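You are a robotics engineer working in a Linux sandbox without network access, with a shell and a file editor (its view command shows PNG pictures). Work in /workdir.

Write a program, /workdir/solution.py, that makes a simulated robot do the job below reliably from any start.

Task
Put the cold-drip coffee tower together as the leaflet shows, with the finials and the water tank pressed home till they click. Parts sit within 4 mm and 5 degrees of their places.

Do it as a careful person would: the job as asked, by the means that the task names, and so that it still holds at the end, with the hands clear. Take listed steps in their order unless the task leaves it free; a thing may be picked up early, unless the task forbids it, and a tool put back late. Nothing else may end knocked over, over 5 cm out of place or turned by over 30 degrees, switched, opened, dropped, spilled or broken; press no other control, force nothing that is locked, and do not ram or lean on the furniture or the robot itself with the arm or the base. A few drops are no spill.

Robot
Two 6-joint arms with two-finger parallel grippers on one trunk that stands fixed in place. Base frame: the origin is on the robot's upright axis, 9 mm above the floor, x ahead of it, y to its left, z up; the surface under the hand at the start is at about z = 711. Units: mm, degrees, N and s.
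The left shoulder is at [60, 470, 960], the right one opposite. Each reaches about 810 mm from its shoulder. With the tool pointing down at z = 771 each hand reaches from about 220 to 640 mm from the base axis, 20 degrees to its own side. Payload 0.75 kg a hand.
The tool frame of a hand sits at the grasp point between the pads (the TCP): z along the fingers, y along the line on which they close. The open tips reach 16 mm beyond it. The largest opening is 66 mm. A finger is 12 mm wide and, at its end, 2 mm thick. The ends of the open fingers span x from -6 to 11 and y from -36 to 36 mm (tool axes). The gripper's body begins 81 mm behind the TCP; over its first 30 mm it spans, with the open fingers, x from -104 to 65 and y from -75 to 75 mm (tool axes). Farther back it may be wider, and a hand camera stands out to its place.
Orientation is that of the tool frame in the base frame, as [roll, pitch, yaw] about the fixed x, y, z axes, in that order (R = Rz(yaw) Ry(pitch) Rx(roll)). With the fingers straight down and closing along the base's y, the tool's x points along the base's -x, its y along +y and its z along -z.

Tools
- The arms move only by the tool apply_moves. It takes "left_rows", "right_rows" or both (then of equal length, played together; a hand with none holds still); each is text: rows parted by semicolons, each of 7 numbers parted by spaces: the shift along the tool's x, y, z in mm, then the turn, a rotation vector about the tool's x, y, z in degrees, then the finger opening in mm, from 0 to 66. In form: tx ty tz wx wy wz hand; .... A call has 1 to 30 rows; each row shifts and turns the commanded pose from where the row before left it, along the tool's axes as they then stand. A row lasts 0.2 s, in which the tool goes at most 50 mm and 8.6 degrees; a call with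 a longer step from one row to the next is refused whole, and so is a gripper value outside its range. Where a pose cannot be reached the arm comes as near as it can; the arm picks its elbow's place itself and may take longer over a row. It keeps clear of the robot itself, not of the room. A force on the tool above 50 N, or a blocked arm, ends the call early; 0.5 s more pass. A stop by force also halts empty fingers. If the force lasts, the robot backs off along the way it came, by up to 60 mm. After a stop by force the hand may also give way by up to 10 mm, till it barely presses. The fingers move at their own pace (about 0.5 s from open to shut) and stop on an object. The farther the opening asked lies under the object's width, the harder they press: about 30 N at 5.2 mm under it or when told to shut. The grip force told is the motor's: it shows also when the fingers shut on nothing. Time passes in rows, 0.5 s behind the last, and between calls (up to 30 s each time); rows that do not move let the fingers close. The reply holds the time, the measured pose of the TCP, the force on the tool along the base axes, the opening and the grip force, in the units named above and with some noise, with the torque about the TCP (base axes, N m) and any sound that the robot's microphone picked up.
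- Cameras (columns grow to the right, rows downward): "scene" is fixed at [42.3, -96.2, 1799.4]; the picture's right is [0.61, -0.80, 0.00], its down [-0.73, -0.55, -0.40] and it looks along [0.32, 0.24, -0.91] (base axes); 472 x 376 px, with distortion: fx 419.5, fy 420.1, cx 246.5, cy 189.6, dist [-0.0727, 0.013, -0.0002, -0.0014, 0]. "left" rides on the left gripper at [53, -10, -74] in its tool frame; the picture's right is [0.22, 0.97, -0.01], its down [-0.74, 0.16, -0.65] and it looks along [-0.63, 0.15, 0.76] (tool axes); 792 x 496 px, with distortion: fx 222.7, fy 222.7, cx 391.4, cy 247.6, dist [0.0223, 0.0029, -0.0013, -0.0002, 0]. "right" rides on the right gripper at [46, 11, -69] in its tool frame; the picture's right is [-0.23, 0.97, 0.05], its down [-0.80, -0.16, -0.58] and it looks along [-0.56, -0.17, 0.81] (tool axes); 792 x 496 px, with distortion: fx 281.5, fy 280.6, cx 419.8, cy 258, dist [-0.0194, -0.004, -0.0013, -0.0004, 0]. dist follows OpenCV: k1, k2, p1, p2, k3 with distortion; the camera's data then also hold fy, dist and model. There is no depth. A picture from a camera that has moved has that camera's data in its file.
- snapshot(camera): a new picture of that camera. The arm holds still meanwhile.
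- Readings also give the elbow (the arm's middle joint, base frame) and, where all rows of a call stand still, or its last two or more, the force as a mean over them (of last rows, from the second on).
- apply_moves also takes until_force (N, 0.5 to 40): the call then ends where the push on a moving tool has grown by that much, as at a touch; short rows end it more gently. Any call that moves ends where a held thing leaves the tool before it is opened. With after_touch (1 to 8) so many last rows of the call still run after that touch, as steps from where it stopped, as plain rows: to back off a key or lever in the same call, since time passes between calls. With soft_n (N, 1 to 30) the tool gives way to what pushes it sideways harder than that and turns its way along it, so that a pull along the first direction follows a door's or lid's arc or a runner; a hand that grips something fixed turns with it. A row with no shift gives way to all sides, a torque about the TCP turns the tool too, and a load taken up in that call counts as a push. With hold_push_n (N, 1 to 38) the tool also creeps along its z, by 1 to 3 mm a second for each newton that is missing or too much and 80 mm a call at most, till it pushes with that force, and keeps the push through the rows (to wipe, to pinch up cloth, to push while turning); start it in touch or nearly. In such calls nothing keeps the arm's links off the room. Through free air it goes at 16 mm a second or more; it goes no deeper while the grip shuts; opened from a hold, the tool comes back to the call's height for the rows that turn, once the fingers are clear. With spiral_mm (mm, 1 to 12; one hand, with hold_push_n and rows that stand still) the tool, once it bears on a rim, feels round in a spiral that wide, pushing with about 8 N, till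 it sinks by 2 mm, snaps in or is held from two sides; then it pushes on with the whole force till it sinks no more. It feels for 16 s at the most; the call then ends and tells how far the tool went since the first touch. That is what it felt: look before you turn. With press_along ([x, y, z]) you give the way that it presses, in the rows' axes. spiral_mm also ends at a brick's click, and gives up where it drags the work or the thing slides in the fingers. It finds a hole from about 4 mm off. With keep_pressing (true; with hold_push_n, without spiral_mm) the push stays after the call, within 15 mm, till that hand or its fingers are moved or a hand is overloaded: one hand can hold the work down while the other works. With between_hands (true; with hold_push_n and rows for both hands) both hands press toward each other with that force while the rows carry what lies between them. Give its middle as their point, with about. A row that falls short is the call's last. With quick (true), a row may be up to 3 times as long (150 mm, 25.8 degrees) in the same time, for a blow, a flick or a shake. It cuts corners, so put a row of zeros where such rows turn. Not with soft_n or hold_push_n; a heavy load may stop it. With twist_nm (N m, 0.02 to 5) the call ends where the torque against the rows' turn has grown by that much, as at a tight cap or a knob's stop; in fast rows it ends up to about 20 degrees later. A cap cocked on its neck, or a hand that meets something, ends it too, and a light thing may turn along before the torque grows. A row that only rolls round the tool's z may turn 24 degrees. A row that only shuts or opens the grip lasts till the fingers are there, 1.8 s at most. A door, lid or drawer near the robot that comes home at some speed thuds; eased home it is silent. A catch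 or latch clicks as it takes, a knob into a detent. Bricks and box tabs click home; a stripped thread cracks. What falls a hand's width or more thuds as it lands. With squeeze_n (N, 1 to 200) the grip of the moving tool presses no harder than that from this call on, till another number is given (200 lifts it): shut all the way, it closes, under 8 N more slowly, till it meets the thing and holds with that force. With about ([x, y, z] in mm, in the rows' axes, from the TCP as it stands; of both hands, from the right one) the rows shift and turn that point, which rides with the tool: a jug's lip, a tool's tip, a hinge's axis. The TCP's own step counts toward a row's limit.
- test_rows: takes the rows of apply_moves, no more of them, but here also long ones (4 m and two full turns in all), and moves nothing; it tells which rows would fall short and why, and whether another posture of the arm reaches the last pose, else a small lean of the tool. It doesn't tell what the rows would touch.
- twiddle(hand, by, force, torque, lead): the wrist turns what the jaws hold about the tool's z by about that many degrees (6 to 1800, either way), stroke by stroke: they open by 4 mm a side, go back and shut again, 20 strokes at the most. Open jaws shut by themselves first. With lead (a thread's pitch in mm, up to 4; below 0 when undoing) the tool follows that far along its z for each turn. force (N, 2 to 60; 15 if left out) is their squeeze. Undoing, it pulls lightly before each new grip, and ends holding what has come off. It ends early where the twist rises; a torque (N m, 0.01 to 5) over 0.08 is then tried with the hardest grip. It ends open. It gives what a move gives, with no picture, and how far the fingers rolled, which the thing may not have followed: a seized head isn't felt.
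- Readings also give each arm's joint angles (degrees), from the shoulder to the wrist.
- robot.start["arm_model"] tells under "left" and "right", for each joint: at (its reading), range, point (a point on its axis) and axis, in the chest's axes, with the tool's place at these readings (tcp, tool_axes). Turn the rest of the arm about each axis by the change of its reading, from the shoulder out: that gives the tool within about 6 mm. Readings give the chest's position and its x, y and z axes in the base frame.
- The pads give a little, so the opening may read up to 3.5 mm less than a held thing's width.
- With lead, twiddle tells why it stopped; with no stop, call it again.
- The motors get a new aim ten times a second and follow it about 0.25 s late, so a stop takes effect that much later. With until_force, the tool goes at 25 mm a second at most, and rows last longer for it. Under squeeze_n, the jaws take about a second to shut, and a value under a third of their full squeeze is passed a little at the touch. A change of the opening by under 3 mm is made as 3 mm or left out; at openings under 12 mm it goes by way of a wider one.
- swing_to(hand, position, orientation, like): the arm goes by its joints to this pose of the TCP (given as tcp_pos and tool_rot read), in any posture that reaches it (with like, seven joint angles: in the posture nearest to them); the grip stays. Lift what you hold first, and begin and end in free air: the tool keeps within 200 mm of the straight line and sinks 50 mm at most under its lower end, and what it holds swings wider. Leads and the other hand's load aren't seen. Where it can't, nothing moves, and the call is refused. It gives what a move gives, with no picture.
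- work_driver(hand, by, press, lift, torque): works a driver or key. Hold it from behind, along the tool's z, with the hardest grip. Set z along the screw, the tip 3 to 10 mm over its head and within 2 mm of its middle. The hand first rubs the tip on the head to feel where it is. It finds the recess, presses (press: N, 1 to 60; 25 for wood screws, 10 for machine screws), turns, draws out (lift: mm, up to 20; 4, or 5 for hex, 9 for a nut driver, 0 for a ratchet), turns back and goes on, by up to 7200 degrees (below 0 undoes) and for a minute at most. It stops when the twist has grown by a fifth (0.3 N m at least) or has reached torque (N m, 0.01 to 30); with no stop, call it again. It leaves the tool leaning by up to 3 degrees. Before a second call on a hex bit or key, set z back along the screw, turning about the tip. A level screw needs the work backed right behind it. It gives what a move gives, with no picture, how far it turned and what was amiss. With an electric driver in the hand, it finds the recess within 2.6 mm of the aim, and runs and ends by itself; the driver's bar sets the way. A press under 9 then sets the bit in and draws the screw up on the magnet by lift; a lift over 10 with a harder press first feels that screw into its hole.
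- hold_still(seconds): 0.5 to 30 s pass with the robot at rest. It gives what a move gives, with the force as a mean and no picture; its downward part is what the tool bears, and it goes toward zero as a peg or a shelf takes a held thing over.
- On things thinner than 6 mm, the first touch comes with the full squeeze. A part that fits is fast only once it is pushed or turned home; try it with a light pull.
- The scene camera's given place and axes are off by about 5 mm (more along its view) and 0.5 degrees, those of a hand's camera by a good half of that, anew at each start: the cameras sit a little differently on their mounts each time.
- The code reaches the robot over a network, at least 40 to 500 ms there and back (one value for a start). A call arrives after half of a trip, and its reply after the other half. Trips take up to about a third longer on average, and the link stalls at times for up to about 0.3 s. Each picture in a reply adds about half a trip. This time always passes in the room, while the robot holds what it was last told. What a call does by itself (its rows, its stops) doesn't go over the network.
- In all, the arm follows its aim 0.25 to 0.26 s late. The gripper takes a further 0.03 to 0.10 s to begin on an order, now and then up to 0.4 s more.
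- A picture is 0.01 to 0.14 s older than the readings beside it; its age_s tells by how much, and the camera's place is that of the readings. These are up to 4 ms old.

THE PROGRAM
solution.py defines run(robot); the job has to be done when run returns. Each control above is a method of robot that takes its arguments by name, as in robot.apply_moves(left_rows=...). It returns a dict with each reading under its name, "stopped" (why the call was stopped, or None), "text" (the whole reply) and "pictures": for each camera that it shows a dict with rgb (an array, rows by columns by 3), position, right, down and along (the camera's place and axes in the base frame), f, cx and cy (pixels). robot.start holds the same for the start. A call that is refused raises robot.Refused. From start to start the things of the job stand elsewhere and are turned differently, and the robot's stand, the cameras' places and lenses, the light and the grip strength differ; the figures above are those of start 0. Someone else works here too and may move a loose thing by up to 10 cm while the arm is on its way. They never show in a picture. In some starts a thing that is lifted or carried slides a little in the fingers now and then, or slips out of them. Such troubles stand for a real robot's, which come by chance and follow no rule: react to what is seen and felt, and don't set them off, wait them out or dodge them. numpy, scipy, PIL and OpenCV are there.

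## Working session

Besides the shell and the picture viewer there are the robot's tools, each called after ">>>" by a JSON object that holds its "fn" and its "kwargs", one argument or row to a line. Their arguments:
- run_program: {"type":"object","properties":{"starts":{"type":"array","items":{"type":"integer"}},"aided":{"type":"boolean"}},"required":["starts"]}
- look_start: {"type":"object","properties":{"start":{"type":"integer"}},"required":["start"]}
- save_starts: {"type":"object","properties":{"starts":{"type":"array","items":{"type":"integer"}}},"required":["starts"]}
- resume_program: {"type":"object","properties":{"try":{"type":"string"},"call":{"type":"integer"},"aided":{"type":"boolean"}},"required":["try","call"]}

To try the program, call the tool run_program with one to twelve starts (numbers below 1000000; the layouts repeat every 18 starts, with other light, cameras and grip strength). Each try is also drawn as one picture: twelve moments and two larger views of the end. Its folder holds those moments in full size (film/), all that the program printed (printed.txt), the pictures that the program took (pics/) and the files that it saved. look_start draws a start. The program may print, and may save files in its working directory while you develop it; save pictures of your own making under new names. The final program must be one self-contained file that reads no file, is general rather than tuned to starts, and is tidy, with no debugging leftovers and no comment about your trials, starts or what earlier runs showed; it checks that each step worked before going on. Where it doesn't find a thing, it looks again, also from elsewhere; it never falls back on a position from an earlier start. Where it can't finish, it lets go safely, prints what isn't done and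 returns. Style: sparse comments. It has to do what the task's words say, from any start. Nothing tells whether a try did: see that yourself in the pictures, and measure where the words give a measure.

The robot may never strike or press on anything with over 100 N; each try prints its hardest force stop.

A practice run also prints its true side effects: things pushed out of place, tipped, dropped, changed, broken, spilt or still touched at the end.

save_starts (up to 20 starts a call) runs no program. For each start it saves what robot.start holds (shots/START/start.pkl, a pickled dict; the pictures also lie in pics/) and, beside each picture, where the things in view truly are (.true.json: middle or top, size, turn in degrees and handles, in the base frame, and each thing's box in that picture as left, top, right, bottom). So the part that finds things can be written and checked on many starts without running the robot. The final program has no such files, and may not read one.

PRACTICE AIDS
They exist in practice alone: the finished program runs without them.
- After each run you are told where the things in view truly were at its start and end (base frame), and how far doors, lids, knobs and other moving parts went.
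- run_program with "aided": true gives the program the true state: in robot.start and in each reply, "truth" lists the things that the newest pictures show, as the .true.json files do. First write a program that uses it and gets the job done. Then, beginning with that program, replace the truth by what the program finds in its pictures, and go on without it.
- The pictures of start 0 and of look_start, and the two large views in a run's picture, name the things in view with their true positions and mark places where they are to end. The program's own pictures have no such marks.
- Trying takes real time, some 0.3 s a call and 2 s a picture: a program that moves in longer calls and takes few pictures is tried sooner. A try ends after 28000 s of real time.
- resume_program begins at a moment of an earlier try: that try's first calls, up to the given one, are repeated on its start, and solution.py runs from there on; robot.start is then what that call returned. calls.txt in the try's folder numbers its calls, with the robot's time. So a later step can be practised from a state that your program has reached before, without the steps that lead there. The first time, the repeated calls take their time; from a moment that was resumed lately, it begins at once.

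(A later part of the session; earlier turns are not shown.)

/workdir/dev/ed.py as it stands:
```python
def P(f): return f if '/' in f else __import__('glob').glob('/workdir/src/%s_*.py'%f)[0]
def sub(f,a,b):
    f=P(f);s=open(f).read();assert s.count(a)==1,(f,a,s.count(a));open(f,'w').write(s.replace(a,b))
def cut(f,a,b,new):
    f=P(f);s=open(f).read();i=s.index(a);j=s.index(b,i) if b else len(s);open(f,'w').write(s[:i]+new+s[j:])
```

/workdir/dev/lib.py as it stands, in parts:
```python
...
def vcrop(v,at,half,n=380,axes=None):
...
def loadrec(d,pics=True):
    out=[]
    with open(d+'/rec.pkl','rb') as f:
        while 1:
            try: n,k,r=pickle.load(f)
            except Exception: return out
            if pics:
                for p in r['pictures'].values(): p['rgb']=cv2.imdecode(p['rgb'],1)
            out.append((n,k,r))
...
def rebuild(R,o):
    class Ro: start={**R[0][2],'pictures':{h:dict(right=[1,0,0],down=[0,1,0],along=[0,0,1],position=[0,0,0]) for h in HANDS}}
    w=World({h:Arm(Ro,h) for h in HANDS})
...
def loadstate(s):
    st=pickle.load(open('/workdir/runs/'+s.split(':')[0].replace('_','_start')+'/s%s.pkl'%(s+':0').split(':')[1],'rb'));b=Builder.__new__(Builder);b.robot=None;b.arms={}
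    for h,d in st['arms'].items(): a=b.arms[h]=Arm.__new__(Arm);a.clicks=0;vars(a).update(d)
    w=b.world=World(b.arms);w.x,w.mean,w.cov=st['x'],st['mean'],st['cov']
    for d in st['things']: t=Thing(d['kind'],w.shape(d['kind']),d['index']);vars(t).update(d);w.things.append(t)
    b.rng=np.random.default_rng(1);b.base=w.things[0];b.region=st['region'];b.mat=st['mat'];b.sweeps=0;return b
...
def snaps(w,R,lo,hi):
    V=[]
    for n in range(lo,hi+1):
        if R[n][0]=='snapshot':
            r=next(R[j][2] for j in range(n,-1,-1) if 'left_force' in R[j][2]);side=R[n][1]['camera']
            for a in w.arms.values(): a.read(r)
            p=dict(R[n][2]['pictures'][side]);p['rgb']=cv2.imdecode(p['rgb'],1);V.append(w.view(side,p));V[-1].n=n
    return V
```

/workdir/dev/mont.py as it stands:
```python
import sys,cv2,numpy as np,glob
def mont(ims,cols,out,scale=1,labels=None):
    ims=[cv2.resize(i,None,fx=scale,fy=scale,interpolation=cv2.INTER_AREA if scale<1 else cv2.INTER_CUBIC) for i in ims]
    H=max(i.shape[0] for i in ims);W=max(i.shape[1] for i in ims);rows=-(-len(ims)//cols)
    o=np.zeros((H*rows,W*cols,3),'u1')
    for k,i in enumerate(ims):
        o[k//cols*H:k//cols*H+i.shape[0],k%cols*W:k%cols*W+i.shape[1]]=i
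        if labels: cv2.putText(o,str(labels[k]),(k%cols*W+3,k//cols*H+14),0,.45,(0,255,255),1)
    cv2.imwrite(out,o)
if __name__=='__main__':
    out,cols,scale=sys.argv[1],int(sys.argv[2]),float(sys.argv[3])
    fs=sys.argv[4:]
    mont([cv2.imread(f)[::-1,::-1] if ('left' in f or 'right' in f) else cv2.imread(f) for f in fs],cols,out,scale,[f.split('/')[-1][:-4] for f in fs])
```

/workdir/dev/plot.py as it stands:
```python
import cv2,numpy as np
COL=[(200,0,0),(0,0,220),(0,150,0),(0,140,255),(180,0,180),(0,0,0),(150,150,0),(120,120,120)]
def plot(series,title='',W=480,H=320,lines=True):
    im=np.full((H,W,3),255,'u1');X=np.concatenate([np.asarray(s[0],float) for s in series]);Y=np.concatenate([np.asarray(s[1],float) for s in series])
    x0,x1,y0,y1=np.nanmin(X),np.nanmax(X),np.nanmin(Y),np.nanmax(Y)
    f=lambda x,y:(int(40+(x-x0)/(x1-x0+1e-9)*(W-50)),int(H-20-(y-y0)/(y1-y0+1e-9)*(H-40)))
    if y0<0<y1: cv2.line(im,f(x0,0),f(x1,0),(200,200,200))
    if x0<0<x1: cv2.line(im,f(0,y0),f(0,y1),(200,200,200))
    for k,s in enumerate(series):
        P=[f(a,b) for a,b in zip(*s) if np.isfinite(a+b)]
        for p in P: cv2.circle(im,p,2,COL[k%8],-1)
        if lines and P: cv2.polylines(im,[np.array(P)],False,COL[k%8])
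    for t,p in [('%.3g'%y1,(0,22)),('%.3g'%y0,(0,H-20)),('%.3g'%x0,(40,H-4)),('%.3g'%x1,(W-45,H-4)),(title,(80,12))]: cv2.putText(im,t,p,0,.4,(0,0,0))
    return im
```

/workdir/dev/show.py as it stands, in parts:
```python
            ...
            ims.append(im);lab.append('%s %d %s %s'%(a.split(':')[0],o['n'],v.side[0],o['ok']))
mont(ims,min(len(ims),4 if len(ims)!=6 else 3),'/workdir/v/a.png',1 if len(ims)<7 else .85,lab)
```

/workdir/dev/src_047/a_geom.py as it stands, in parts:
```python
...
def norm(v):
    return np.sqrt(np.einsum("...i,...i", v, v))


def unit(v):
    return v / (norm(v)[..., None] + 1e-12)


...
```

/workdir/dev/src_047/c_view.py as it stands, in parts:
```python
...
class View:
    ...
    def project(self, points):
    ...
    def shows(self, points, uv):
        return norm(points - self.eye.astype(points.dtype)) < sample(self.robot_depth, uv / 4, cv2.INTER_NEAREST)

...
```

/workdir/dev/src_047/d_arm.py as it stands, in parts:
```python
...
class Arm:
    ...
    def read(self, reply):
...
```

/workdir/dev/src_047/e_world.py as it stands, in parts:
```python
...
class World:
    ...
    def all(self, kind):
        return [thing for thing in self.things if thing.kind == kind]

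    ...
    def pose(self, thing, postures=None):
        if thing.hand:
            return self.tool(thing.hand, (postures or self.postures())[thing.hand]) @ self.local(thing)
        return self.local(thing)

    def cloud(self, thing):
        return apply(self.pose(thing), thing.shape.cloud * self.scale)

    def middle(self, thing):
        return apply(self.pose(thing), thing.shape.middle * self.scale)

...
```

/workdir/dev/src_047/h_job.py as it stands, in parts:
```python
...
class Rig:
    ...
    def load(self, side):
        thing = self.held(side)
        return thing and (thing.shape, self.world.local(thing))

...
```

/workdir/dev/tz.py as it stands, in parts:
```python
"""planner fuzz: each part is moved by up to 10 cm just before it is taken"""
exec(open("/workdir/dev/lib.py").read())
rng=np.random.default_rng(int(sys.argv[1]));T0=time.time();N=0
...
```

```bash
cd /workdir; cat src/f_find.py; grep -n "#" src/b_shapes.py; grep -n "ORDER" -A3 src/b_shapes.py | head -20
```

```text
# ---------------------------------------------------------------- finding things

COLOURS = {"coaster": (4.99, 0.29, 0.67), "beaker": (4.92, 0.16, 0.23), "long post": (4.15, 0.4, 0.61),
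           "short post": (4.65, 0.33, 0.66), "filter shelf": (4.65, 0.23, 0.33), "valve shelf": (5.18, 0.19, 0.48),
           "cup": (4.6, 0.48, 0.76), "sieve": (5.13, 0.05, 0.1), "spreader": (5.35, 0.04, 0.12),
           "valve": (4.48, 0.37, 0.94), "lid": (4.51, 0.27, 0.37), "finial": (4.57, 0.37, 1.04), "tank": (4.95, -0.04, -0.06)}
BASE_COLOUR, ROOM_COLOUR = (4.74, 0.26, 0.37), (4.7, 0.09, 0.18)
USUAL_RESTS = {"long post": [(0, 84.5, 0)], "short post": [(0, 65, 0)], "tank": [(np.pi / 2, 28.5, 2 * np.pi)],
               "leaflet": [(-60 * DEG, 132, 0.8)]}
# What tells one end from the other where a part that lies on its side looks much alike both ways.
ENDS = {kind: SHAPES[kind].section(*heights) for kind, heights in
        {"tank": (-1, 26), "long post": (136, 154), "short post": (90, 111), "cup": (-1, 17)}.items()}
ORDER = (["coaster", "beaker"] + ["long post"] * 3 + ["filter shelf", "cup", "sieve", "spreader"] + ["short post"] * 3
         + ["valve shelf"] + ["finial"] * 3 + ["valve", "tank", "lid"])
LOW = 40


def grid(xs, ys, step):
    x, y = np.meshgrid(np.arange(*xs, step), np.arange(*ys, step), indexing="ij")
    return np.dstack([x, y, np.zeros(x.shape)])


def evidence(view, shape, scale, rots, places, blur, every=1):
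    """Edge support for many poses of a shape, and how much of each the view shows."""
    support, weight = np.zeros((2, len(places)))
    middle = places + rots @ shape.middle * scale
    sharp = view.focal[0] / norm(middle - view.eye)
    slack = shape.extent * sharp[:, None]
    inside = (np.abs(view.project(middle) - view.size / 2) < view.size / 2 + slack).all(1)
    near = np.flatnonzero(inside & (sharp > (0.45 if every > 2 and shape.extent < 150 else 0.33)))
    for i in np.array_split(near, len(near) // 1500 + 1):
        if len(i):
            points, tangents = shape.sketch(rots[i], places[i], view.eye, every)
            points, tangents = np.float32(points * scale + places[i, None]), np.float32(tangents)
            uv = view.project(points)
            seen = (view.shows(points, uv) & view.unclaimed(uv)) * np.minimum(1, sharp[i, None] / 0.9) ** 2
            support[i] = (view.support(uv, view.normals(points, tangents, uv), blur) * seen).mean(1)
            weight[i] = seen.mean(1)
    return np.array([support, weight])


def calibrate(world, views, y, rng):
    """Finds the tower's base while the cameras still point degrees off, and learns the arms' errors from it."""
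    cells = grid((240, 580), (y - 300, y + 300), 7) + world.table * UP
    places = cells.reshape(-1, 3)
    rots = np.broadcast_to(np.eye(3), (len(places), 3, 3))
    maps = []
    for view in views:
        scores = [evidence(view, SHAPES["base"], scale, rots, places, 5, 2) for scale in (0.92, 1.01, 1.1)]
        maps.append(maximum_filter(np.max([s / (w + 0.3) for s, w in scores], 0).reshape(cells.shape[:2]), 7).ravel())
    peak = gaussian_filter(np.square(maps).sum(0).reshape(cells.shape[:2]), 2).argmax()
    views = [views[i] for i in np.argsort([-m[peak] for m in maps])]
    base = world.add("base")
    world.put(base, frame(None, places[peak]), doubt(12, 0.1, 0.03, 5))
    prior, good = (world.mean, world.cov), []
    for view in views:
        world.search([view], [base], world.cov, rng)
        if not good:
            base.anchor = max((base.anchor @ frame(rot_z(a * DEG)) for a in range(0, 120, 3)),
                              key=lambda anchor: hole_support(world, base, anchor, [view]))
        share, count = world.fit([view], [base])[base]
        if share > 0.4 and count > 100:
            good.append(view)
            world.commit()
        else:
            world.revert()
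    base.anchor = max((base.anchor @ frame(rot_z(a * DEG)) for a in range(0, 120, 2)),
                      key=lambda anchor: hole_support(world, base, anchor, good))
    world.mean, world.cov = prior
    world.fit(good, [base])
    return good


def hole_support(world, base, anchor, views):
    pose = nudged(anchor, world.x[base.index])
    points, tangents, _ = joined(base.shape.curves[-3:])
    points, tangents = apply(pose, points * world.scale), tangents @ pose[:3, :3].T
    total = 0
    for view in views:
        world.aim(view)
        uv = view.project(points)
        total += view.support(uv, view.normals(points, tangents, uv), 1.5) @ view.shows(points, uv)
    return total


def tones(rgb):
    """Lightness and two hues, as logarithms."""
    return np.log(rgb.reshape(-1, 3) + 12.0) @ TONES.T / [1.74, 1, 1]


def tone(world, shape, pose, views):
    """The colour that the views show where a shape would be."""
    points = apply(pose, thinned(shape.middle + 0.85 * (shape.cloud - shape.middle), 60) * world.scale)
    found = [np.zeros((1, 3))]
    for view in views:
        if norm(pose[:3, 3] - view.eye) < 2.5 * view.focal[0]:
            uv = view.project(points)
            found.append(tones(sample(view.rgb, uv)[view.shows(points, uv) & view.unclaimed(uv)]) - world.casts[view.side])
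    return np.median(np.vstack(found), 0)


def balance(world, base, views):
    """Learns each camera's brightness and colour cast from its whole pictures and from the base."""
    for side in HANDS:
        own = [view for view in views if view.side == side]
        room = np.median([np.median(tones(view.rgb[::8, ::8]), 0) for view in own], 0) - ROOM_COLOUR
        near = tone(world, base.shape, world.pose(base), own) - BASE_COLOUR
        world.casts[side] = (room + near) / 2 if norm(near - room) < 1 else room


def rate(world, shape, rots, places, views, blur, every=1):
    support, weight = sum((evidence(view, shape, world.scale, rots, places, blur, every) for view in views),
                          np.zeros((2, len(places))))
    return support / (weight + 0.4)


def likeness(world, kind, pose, views):
    def score(shape, colour):
        edges = rate(world, shape, pose[None, :3, :3], pose[None, :3, 3], views, 1.5)[0]
        if not colour:
            return edges
        off = (tone(world, shape, pose, views) - colour) / [0.2, 0.09, 0.1 + 0.15 * colour[2]]
        return edges * (0.3 + 0.7 * np.exp(-(off @ off) / 12))

    whole, middle = score(world.shape(kind), COLOURS.get(kind)), apply(pose, world.shape(kind).middle)
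    if kind in ENDS and abs(pose[2, 2]) < 0.7:
        whole = 0.6 * whole + 0.45 * score(ENDS[kind], ENDS[kind].clear and COLOURS[kind])
    return whole * max(0.5, 0.8 ** sum(name == kind and norm(place - middle) < 30 for name, place in world.doubted))


def relief(world, ceiling):
    """A function for the height of the table beneath points, with whatever lies on it up to a ceiling."""
    points = np.vstack([world.cloud(thing) for thing in world.things])
    points = points[points[:, 2] < world.table + ceiling]
    heights = np.full((400, 800), world.table, np.float32)

    def cells(p):
        return (p[..., 0] / 3).astype(int).clip(0, 399), (p[..., 1] / 3 + 400).astype(int).clip(0, 799)

    np.maximum.at(heights, cells(points), points[:, 2])
    heights = cv2.morphologyEx(heights, cv2.MORPH_CLOSE, np.ones((3, 3), np.uint8))
    return lambda p: heights[cells(p)]


def open_cells(world, views, points, shape):
    """Those of a grid of points that no known thing fills and round which the views show unclaimed edges."""
    total, weight = np.zeros((2,) + points.shape[:2])
    for view in views:
        uv = view.project(points)
        seen = view.shows(points, uv) * np.minimum(1, view.focal[0] / norm(points - view.eye)) ** 2
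        total += sample(view.busy(), uv / 4) * seen
        weight += seen
    busy = gaussian_filter(total / (weight + 0.3), 0.6 * shape.extent / (points[0, 1, 1] - points[0, 0, 1])).ravel()
    points = points.reshape(-1, 3)
    for thing in world.things:
        if not thing.hand:
            busy[thing.shape.distance(unapply(world.pose(thing), points) / world.scale) < 0] = 0
    return points[busy >= min(0.13, busy.max())]


class Resting:
    """Poses of a shape that rests one way, as rows of x, y, heading, rise and two tilts."""

    def __init__(self, world, shape, rest):
        self.world, self.shape = world, shape
        self.lean, self.height, self.period = rest

    def poses(self, rows):
        rots = Rotation.from_euler("xyz", rows[:, [4, 5, 2]]).as_matrix() @ rot_y(self.lean)
        return rots, rows[:, [0, 1, 3]] + (self.height * UP - rots @ self.shape.middle) * self.world.scale + self.world.table * UP

    def scatter(self, middles):
        turns = max(1, int(self.period * self.shape.extent / 12))
        headings = self.period * (np.arange(turns) / turns - 0.5)
        return np.pad(np.c_[np.tile(middles[:, :2], (turns, 1)), headings.repeat(len(middles))], ((0, 0), (0, 3)))

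    def prop(self, rows, ground):
        """Raises the poses that cut into something, and tilts them till they lie lowest."""
        def rise(rows):
            rots, places = self.poses(rows)
            points = thinned(self.shape.cloud, 41) * self.world.scale @ rots.transpose(0, 2, 1) + places[:, None]
            return (ground(points) - points[..., 2]).max(1)

        rises = rise(rows)
        rows = rows[rises >= min(4, rises.max())]
        for step in np.radians([20, 10, 5, 2.5]):
            tilts = np.pad(list(itertools.product((0, -step, step), repeat=2)), ((0, 0), (4, 0)))
            rows = rows + tilts[np.argmin([rise(rows + tilt) + 2 * norm(tilt) for tilt in tilts], 0)]
        rows[:, 3] += rise(rows)
        return rows

    def distinct(self, rows, score, apart, most):
        rows, kept = rows[np.argsort(-score)], []
        while len(rows) and len(kept) < most:
            kept.append(rows[0])
            rows = rows[norm((rows - rows[0])[:, :3] * [1, 1, max(self.shape.extent / 2, 15)]) > apart]
        return np.array(kept)


def candidates(world, kind, rest, views, region, rng, propped=False):
    """The best poses for a kind of thing that rests a given way in a region: on the table, or on what lies there."""
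    shape = world.shape(kind)
    way, ground = Resting(world, shape, rest), relief(world, LOW if propped else 0)
    step, count = 12 if shape.extent > 150 else 8 if way.period else 5, 20 if shape.extent < 20 else 7
    cells = grid(*region, step)
    cells[..., 2] = ground(cells) + way.height * world.scale
    rows = way.scatter(open_cells(world, views, cells, shape))
    if propped:
        rows = np.vstack([way.prop(part, ground) for part in np.array_split(rows, len(rows) // 5000 + 1)])
    rows = rows[np.argsort(-rate(world, shape, *way.poses(rows), views, 5 if way.period else 3, 4))[:1500]]
    rows = way.distinct(rows, rate(world, shape, *way.poses(rows), views, 3), 9, 4 * count)
    freedom = np.r_[1, 1, bool(way.period) / shape.extent, 0.7 * propped, [propped / shape.extent] * 2]
    for blur, scatter in [(3, 2.5)] * (1 + 2 * propped) + [(1.5, 1.2), (1.5, 0.6)]:
        tries = rows[:, None] + np.vstack([np.zeros(6), rng.normal(size=(23, 6)) * scatter * freedom])
        score = rate(world, shape, *way.poses(tries.reshape(-1, 6)), views, blur).reshape(tries.shape[:2])
        rows = tries[np.arange(len(tries)), score.argmax(1)]
    inside = (rows[:, :2] == rows[:, :2].clip(*np.transpose(region))).all(1)
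    return [frame(*pose) for pose in zip(*way.poses(way.distinct(rows, score.max(1) * inside, 12, count)))]


def ways_to_rest(world, kind, any_way):
    """Pairs of a rest and whether something props the thing up; the usual one first."""
    own = world.shape(kind).rests()
    ways = [(rest, False) for rest in dict.fromkeys(USUAL_RESTS.get(kind, []) + own)] + [(rest, True) for rest in own]
    return ways if any_way and kind in SHAPES else ways[:1]


def claim(world, thing, views, bare=0):
    """Marks the pixels that a thing explains; of a broad one, up to a radius of bare, only the edges."""
    pose, shape, points = world.pose(thing), thing.shape, world.cloud(thing)
    for view in views:
        world.aim(view)
        ahead = unapply(view.pose, points)[:, 2] > 20
        if 60 < shape.radius < bare:
            eye = unapply(pose, view.eye) / world.scale
            edges, tangents, _ = shape.edges(eye)
            strokes = np.stack([edges - 1.3 * tangents, edges + 1.3 * tangents], 1)[~shape.hides(edges, eye)]
            strokes = apply(pose, strokes * world.scale)
            strokes = view.project(strokes)[unapply(view.pose, strokes[:, 0])[:, 2] > 20]
            cv2.polylines(view.claimed, list(strokes.round().astype(np.int32)), False, 1, 5)
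        elif ahead.sum() > 2:
            hull = cv2.convexHull(view.project(points[ahead]).round().astype(np.int32))
            cv2.fillConvexPoly(view.claimed, hull, 1)
            cv2.polylines(view.claimed, [hull], True, 1, 4)


def claim_all(world, views, bare):
    for view in views:
        view.claimed[:] = 0
    for thing in world.things:
        claim(world, thing, views, bare)


def identify(world, kinds, views, region, rng, least, any_way=False):
    """Yields (kind, pose) for as many of these kinds as it finds, the likeliest first. The caller claims each."""
    kinds, pool = list(kinds), []
    claim_all(world, views, 150 * any_way)
    for kind in dict.fromkeys(kinds):
        for rest, propped in ways_to_rest(world, kind, any_way):
            pool += [(likeness(world, kind, pose, views) - 0.06 * propped, kind, pose)
                     for pose in candidates(world, kind, rest, views, region, rng, propped)]
    while pool:
        pool.sort(key=lambda entry: entry[0])
        score, kind, pose = pool.pop()
        if kind in kinds and score > least and not overlaps(world, kind, pose):
            now = likeness(world, kind, pose, views)
            if now < score - 0.02:
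                pool.append((now, kind, pose))
            else:
                kinds.remove(kind)
                yield kind, pose


def rivals(world, thing, views, rng):
    """The other poses in which a thing may lie at about its place."""
    region = world.cloud(thing).mean(0)[:2, None] + np.array([-1, 1]) * (10 + thing.shape.extent / 2)
    world.things.remove(thing)
    claim_all(world, views, np.inf)
    poses = [pose for rest, propped in ways_to_rest(world, thing.kind, True)
             for pose in candidates(world, thing.kind, rest, views, region, rng, propped)[:5 if rest[2] else 2]
             if not overlaps(world, thing.kind, pose)]
    world.things.append(thing)
    return poses


def overlaps(world, kind, pose):
    """Whether a thing in this pose is known already, would cut into another or lie behind the leaflet."""
    points = apply(pose, thinned(world.shape(kind).cloud, 80) * world.scale)
    if any(norm(world.cloud(twin).mean(0) - points.mean(0)) < 12 for twin in world.all(kind)):
        return True
    for thing in world.things:
        local = unapply(world.pose(thing), points) / world.scale
        free = np.maximum(thing.shape.outside(local), local[:, 2]) if thing.kind == "leaflet" else thing.shape.distance(local)
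        if np.mean(free < -3) > 0.12:
            return True
    return False


def lies_flat(world, thing, pose):
    lean, height = arccos(pose[2, 2]), (pose[2, 3] - world.table) / world.scale + pose[2, :3] @ thing.shape.middle
    return any(abs(lean - rest[0]) < 2.5 * DEG and abs(height - rest[1]) < 1.5 for rest in thing.shape.rests())


def resting_doubt(world, thing, pose):
    if not lies_flat(world, thing, pose) or thing.kind == "valve":
        return doubt(3, 1.5, 2.5, 4)
    return doubt(3, 0.3, 0.3, 3) if pose[2, 2] > 0.99 else doubt(3, 0.5, 1, 4)


def settle(world, thing, pose):
    """Notes a thing as resting at about this pose."""
    world.put(thing, pose, resting_doubt(world, thing, pose))
    thing.lean = arccos(pose[2, 2])
3:# ---------------------------------------------------------------- shapes, at the kit's nominal size
245:# The finger on the tool's +y side, with the grip shut.
255:# The plate that carries the arms juts out over the table, and the robot keeps its hands a margin away from it.
```

```bash
cd /workdir/dev; export OMP_NUM_THREADS=1 OPENBLAS_NUM_THREADS=1; cat > /tmp/t.py <<'E'
exec(open('/workdir/dev/lib.py').read())
ims=[]
for d in sorted(glob.glob('/workdir/runs/04[67]_start*')):
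    if d.endswith('047_start164'): continue
    key=d.split('/')[-1].replace('_start','_')
    b=loadstate(key+':0');w=b.world
    if not w.all('leaflet'): print('none',d);continue
    L=w.all('leaflet')[0];P=w.pose(L);c=w.middle(L)
    R=[]
    with open(d+'/rec.pkl','rb') as f:
        for i in range(330): R.append(pickle.load(f))
    best=None
    for n in range(1,len(R)):
        if R[n][0]=='snapshot':
            p=R[n][2]['pictures'][R[n][1]['camera']];e=np.array(p['position']);dd=c-e
            s=abs(unit(dd)@P[:3,2])*p['f']/norm(dd)
            if unit(dd)@np.array(p['along'])>0.6:
                v=snaps(w,R,n,n)[0];pts=w.cloud(L);s*=v.shows(pts,v.project(pts)).mean()**3
                if not best or s>best[0]: best=(s,v)
    v=best[1]
    x,y=P[:3,1],P[:3,0]
    x=x*np.sign(-x[1]);y=y*np.sign(-y[2])
    im,_=vcrop(v,c,165,520,(x,y));im=im[20:500].copy();cv2.putText(im,key,(5,18),0,.6,(0,0,255),2);ims.append(im)
ims=ims[:16]
cv2.imwrite('/workdir/v/a.png',np.vstack([np.hstack(ims[i:i+4]) for i in range(0,16,4)]))
E
python3 /tmp/t.py
```

```text
(no output)
```

View /workdir/v/a.png

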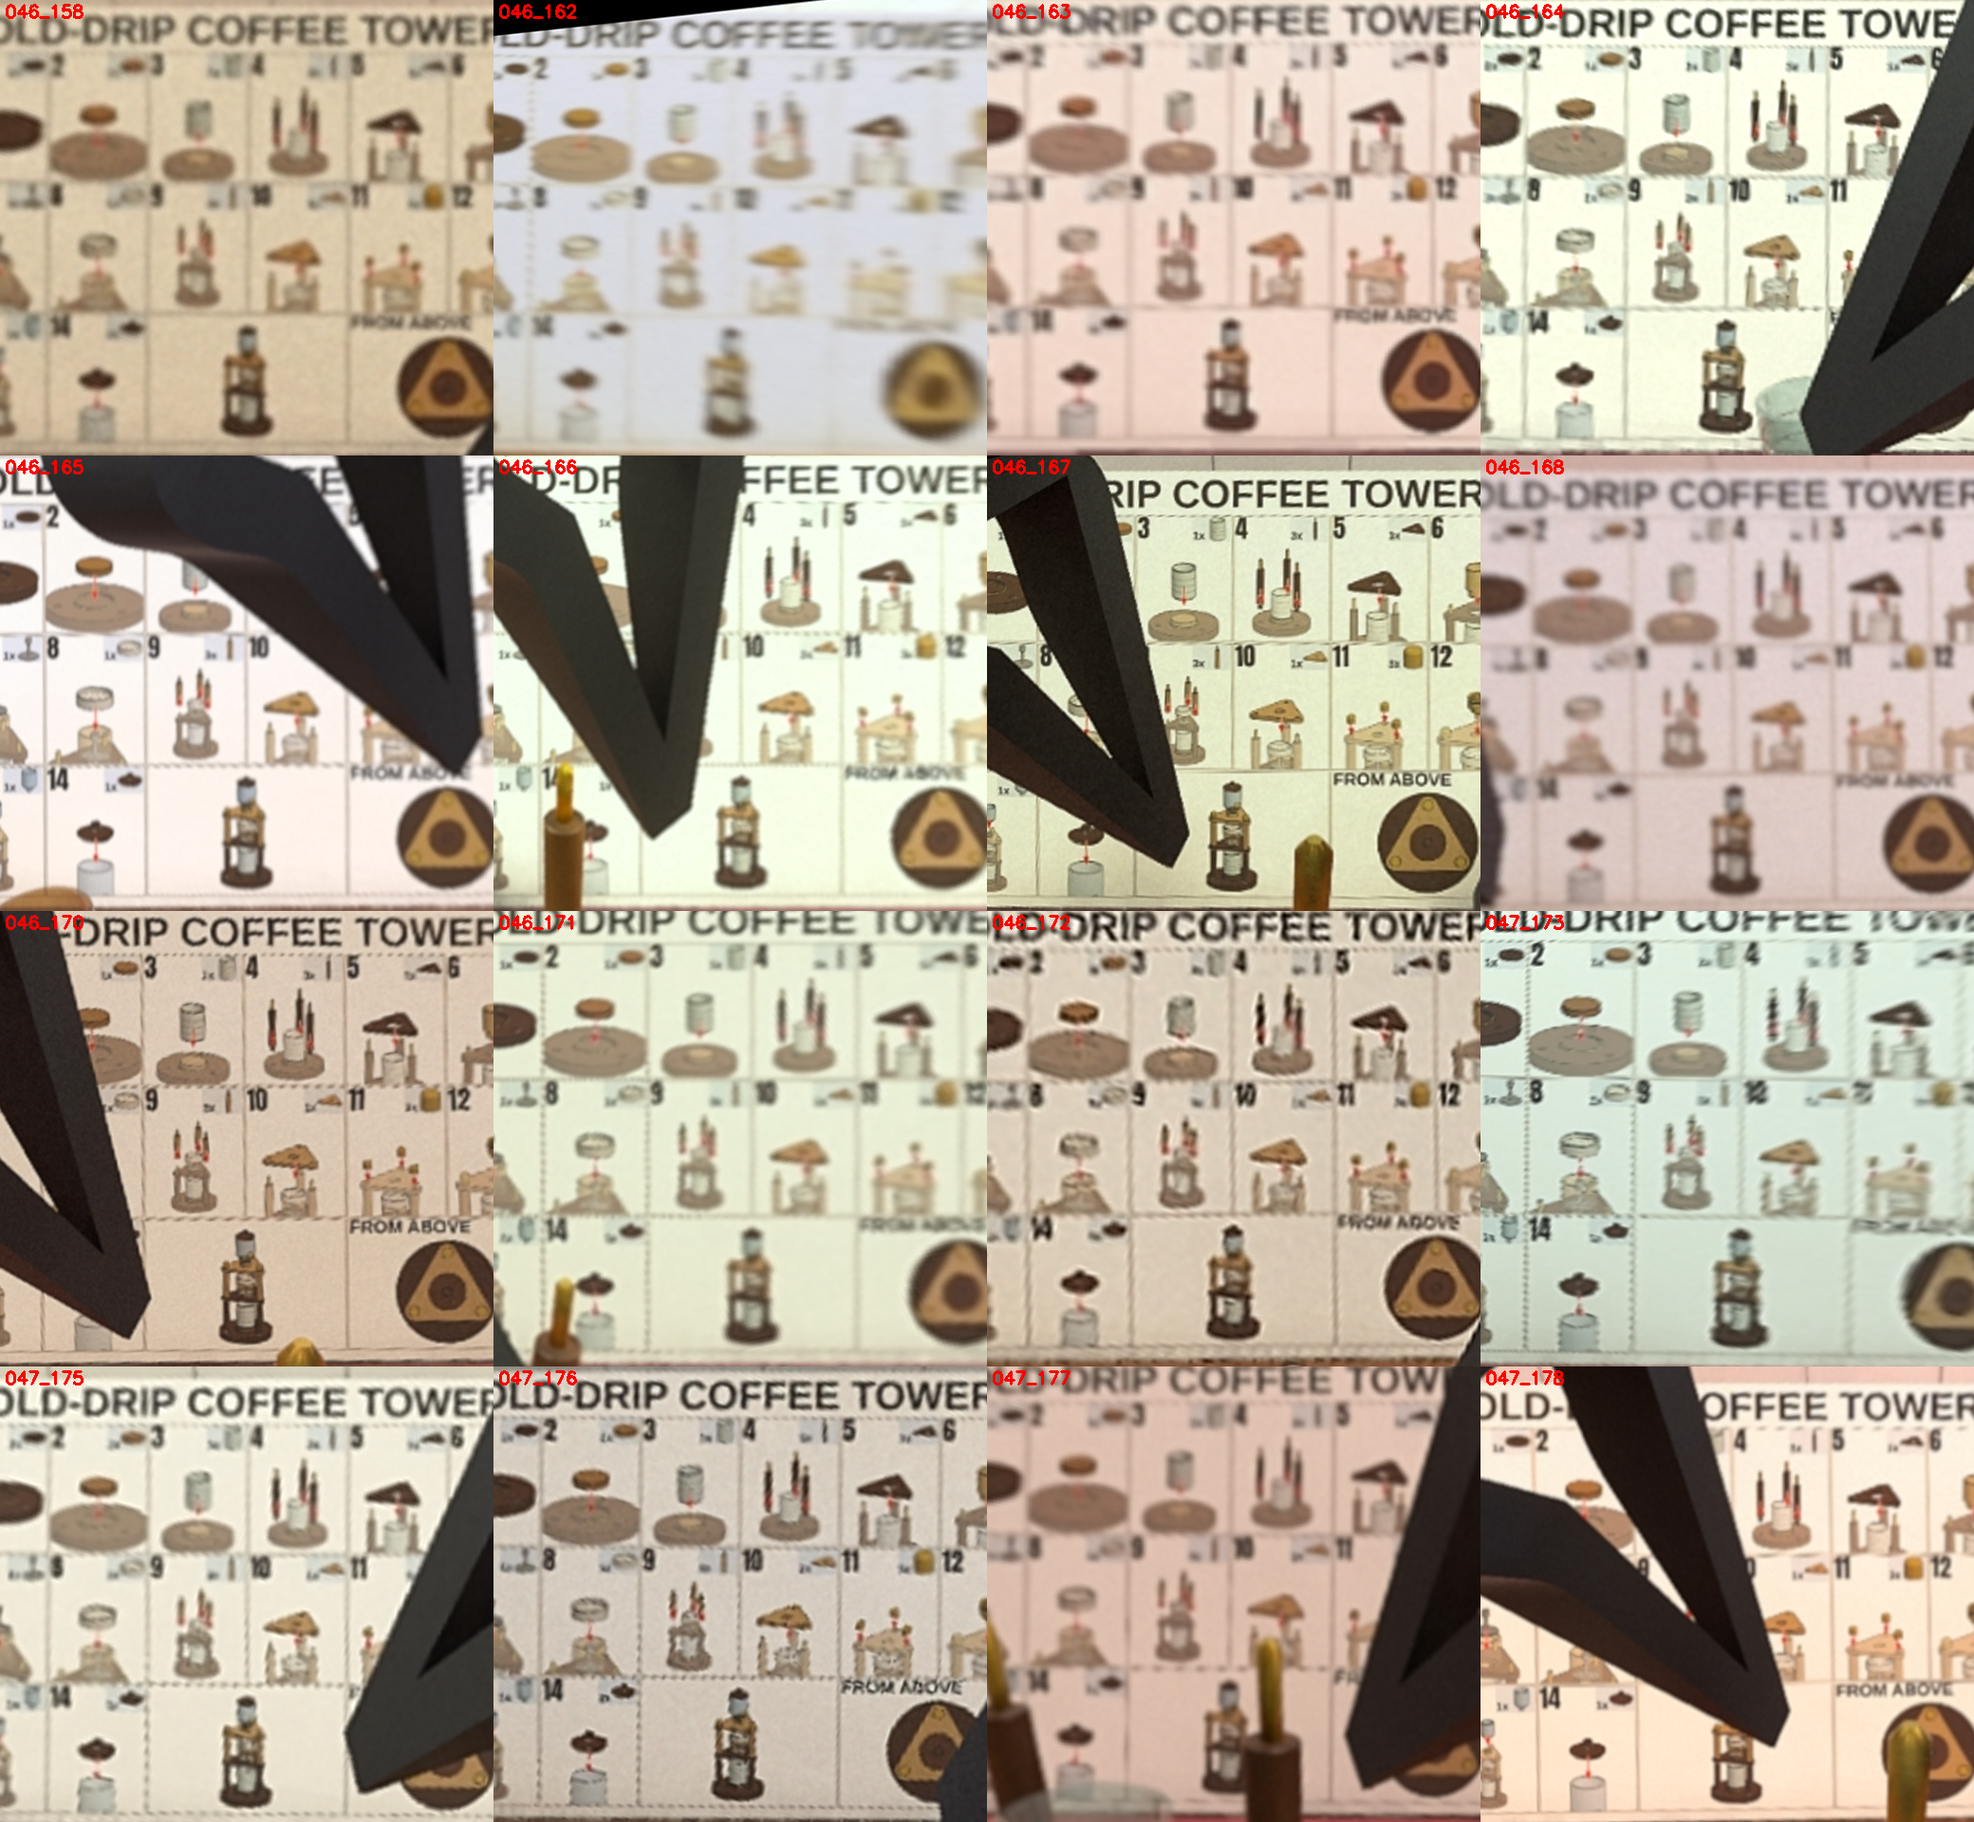

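```bash
cd /workdir; cat > /tmp/e.py <<'E'
exec(open('/workdir/dev/ed.py').read())
sub('f','ORDER = (["coaster"','# The leaflet\'s steps after the base.\nORDER = (["coaster"')
E
python3 /tmp/e.py; rm -rf dev/src_047; cp -r src dev/src_047; python3 dev/build.py | tail -1; cp solution.py dev/final_047.py; grep -nE "log\(|shown|pickle|open\(|time\.|/workdir|truth" solution.py; grep -n "print(" solution.py; python3 -c "import solution"; head -20 solution.py
```

```text
2431 lines; long: []
1022:    return np.log(rgb.reshape(-1, 3) + 12.0) @ TONES.T / [1.74, 1, 1]
2320:        print("Looking afresh for the %s%s." % (thing.kind, ", which has slipped from the fingers" * bool(thing.hand)))
2427:        print("Giving up:", repr(trouble))
2431:    print("Not done: " + "; ".join(undone) if undone else "The tower is complete.")
import contextlib
import copy
import heapq
import itertools
from collections import Counter, defaultdict, namedtuple

import cv2
import numpy as np
from scipy.linalg import block_diag
from scipy.ndimage import gaussian_filter, maximum_filter
from scipy.spatial import ConvexHull, Delaunay, cKDTree
from scipy.spatial.transform import Rotation

HANDS = ("left", "right")
SHOULDER = {"left": np.array([60.0, 470.0, 960.0]), "right": np.array([60.0, -470.0, 960.0])}
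UPPER_ARM, ELBOW_BEND, FOREARM, HAND_LENGTH = 305.94, np.arctan2(60, 300), 300.0, 199.7
UP = np.array([0.0, 0.0, 1.0])
DEG = np.pi / 180
SHUT, WIDEST = 0.5, 66.0
STIFFNESS = np.array([250, 250, 250, 120, 120, 120])
```

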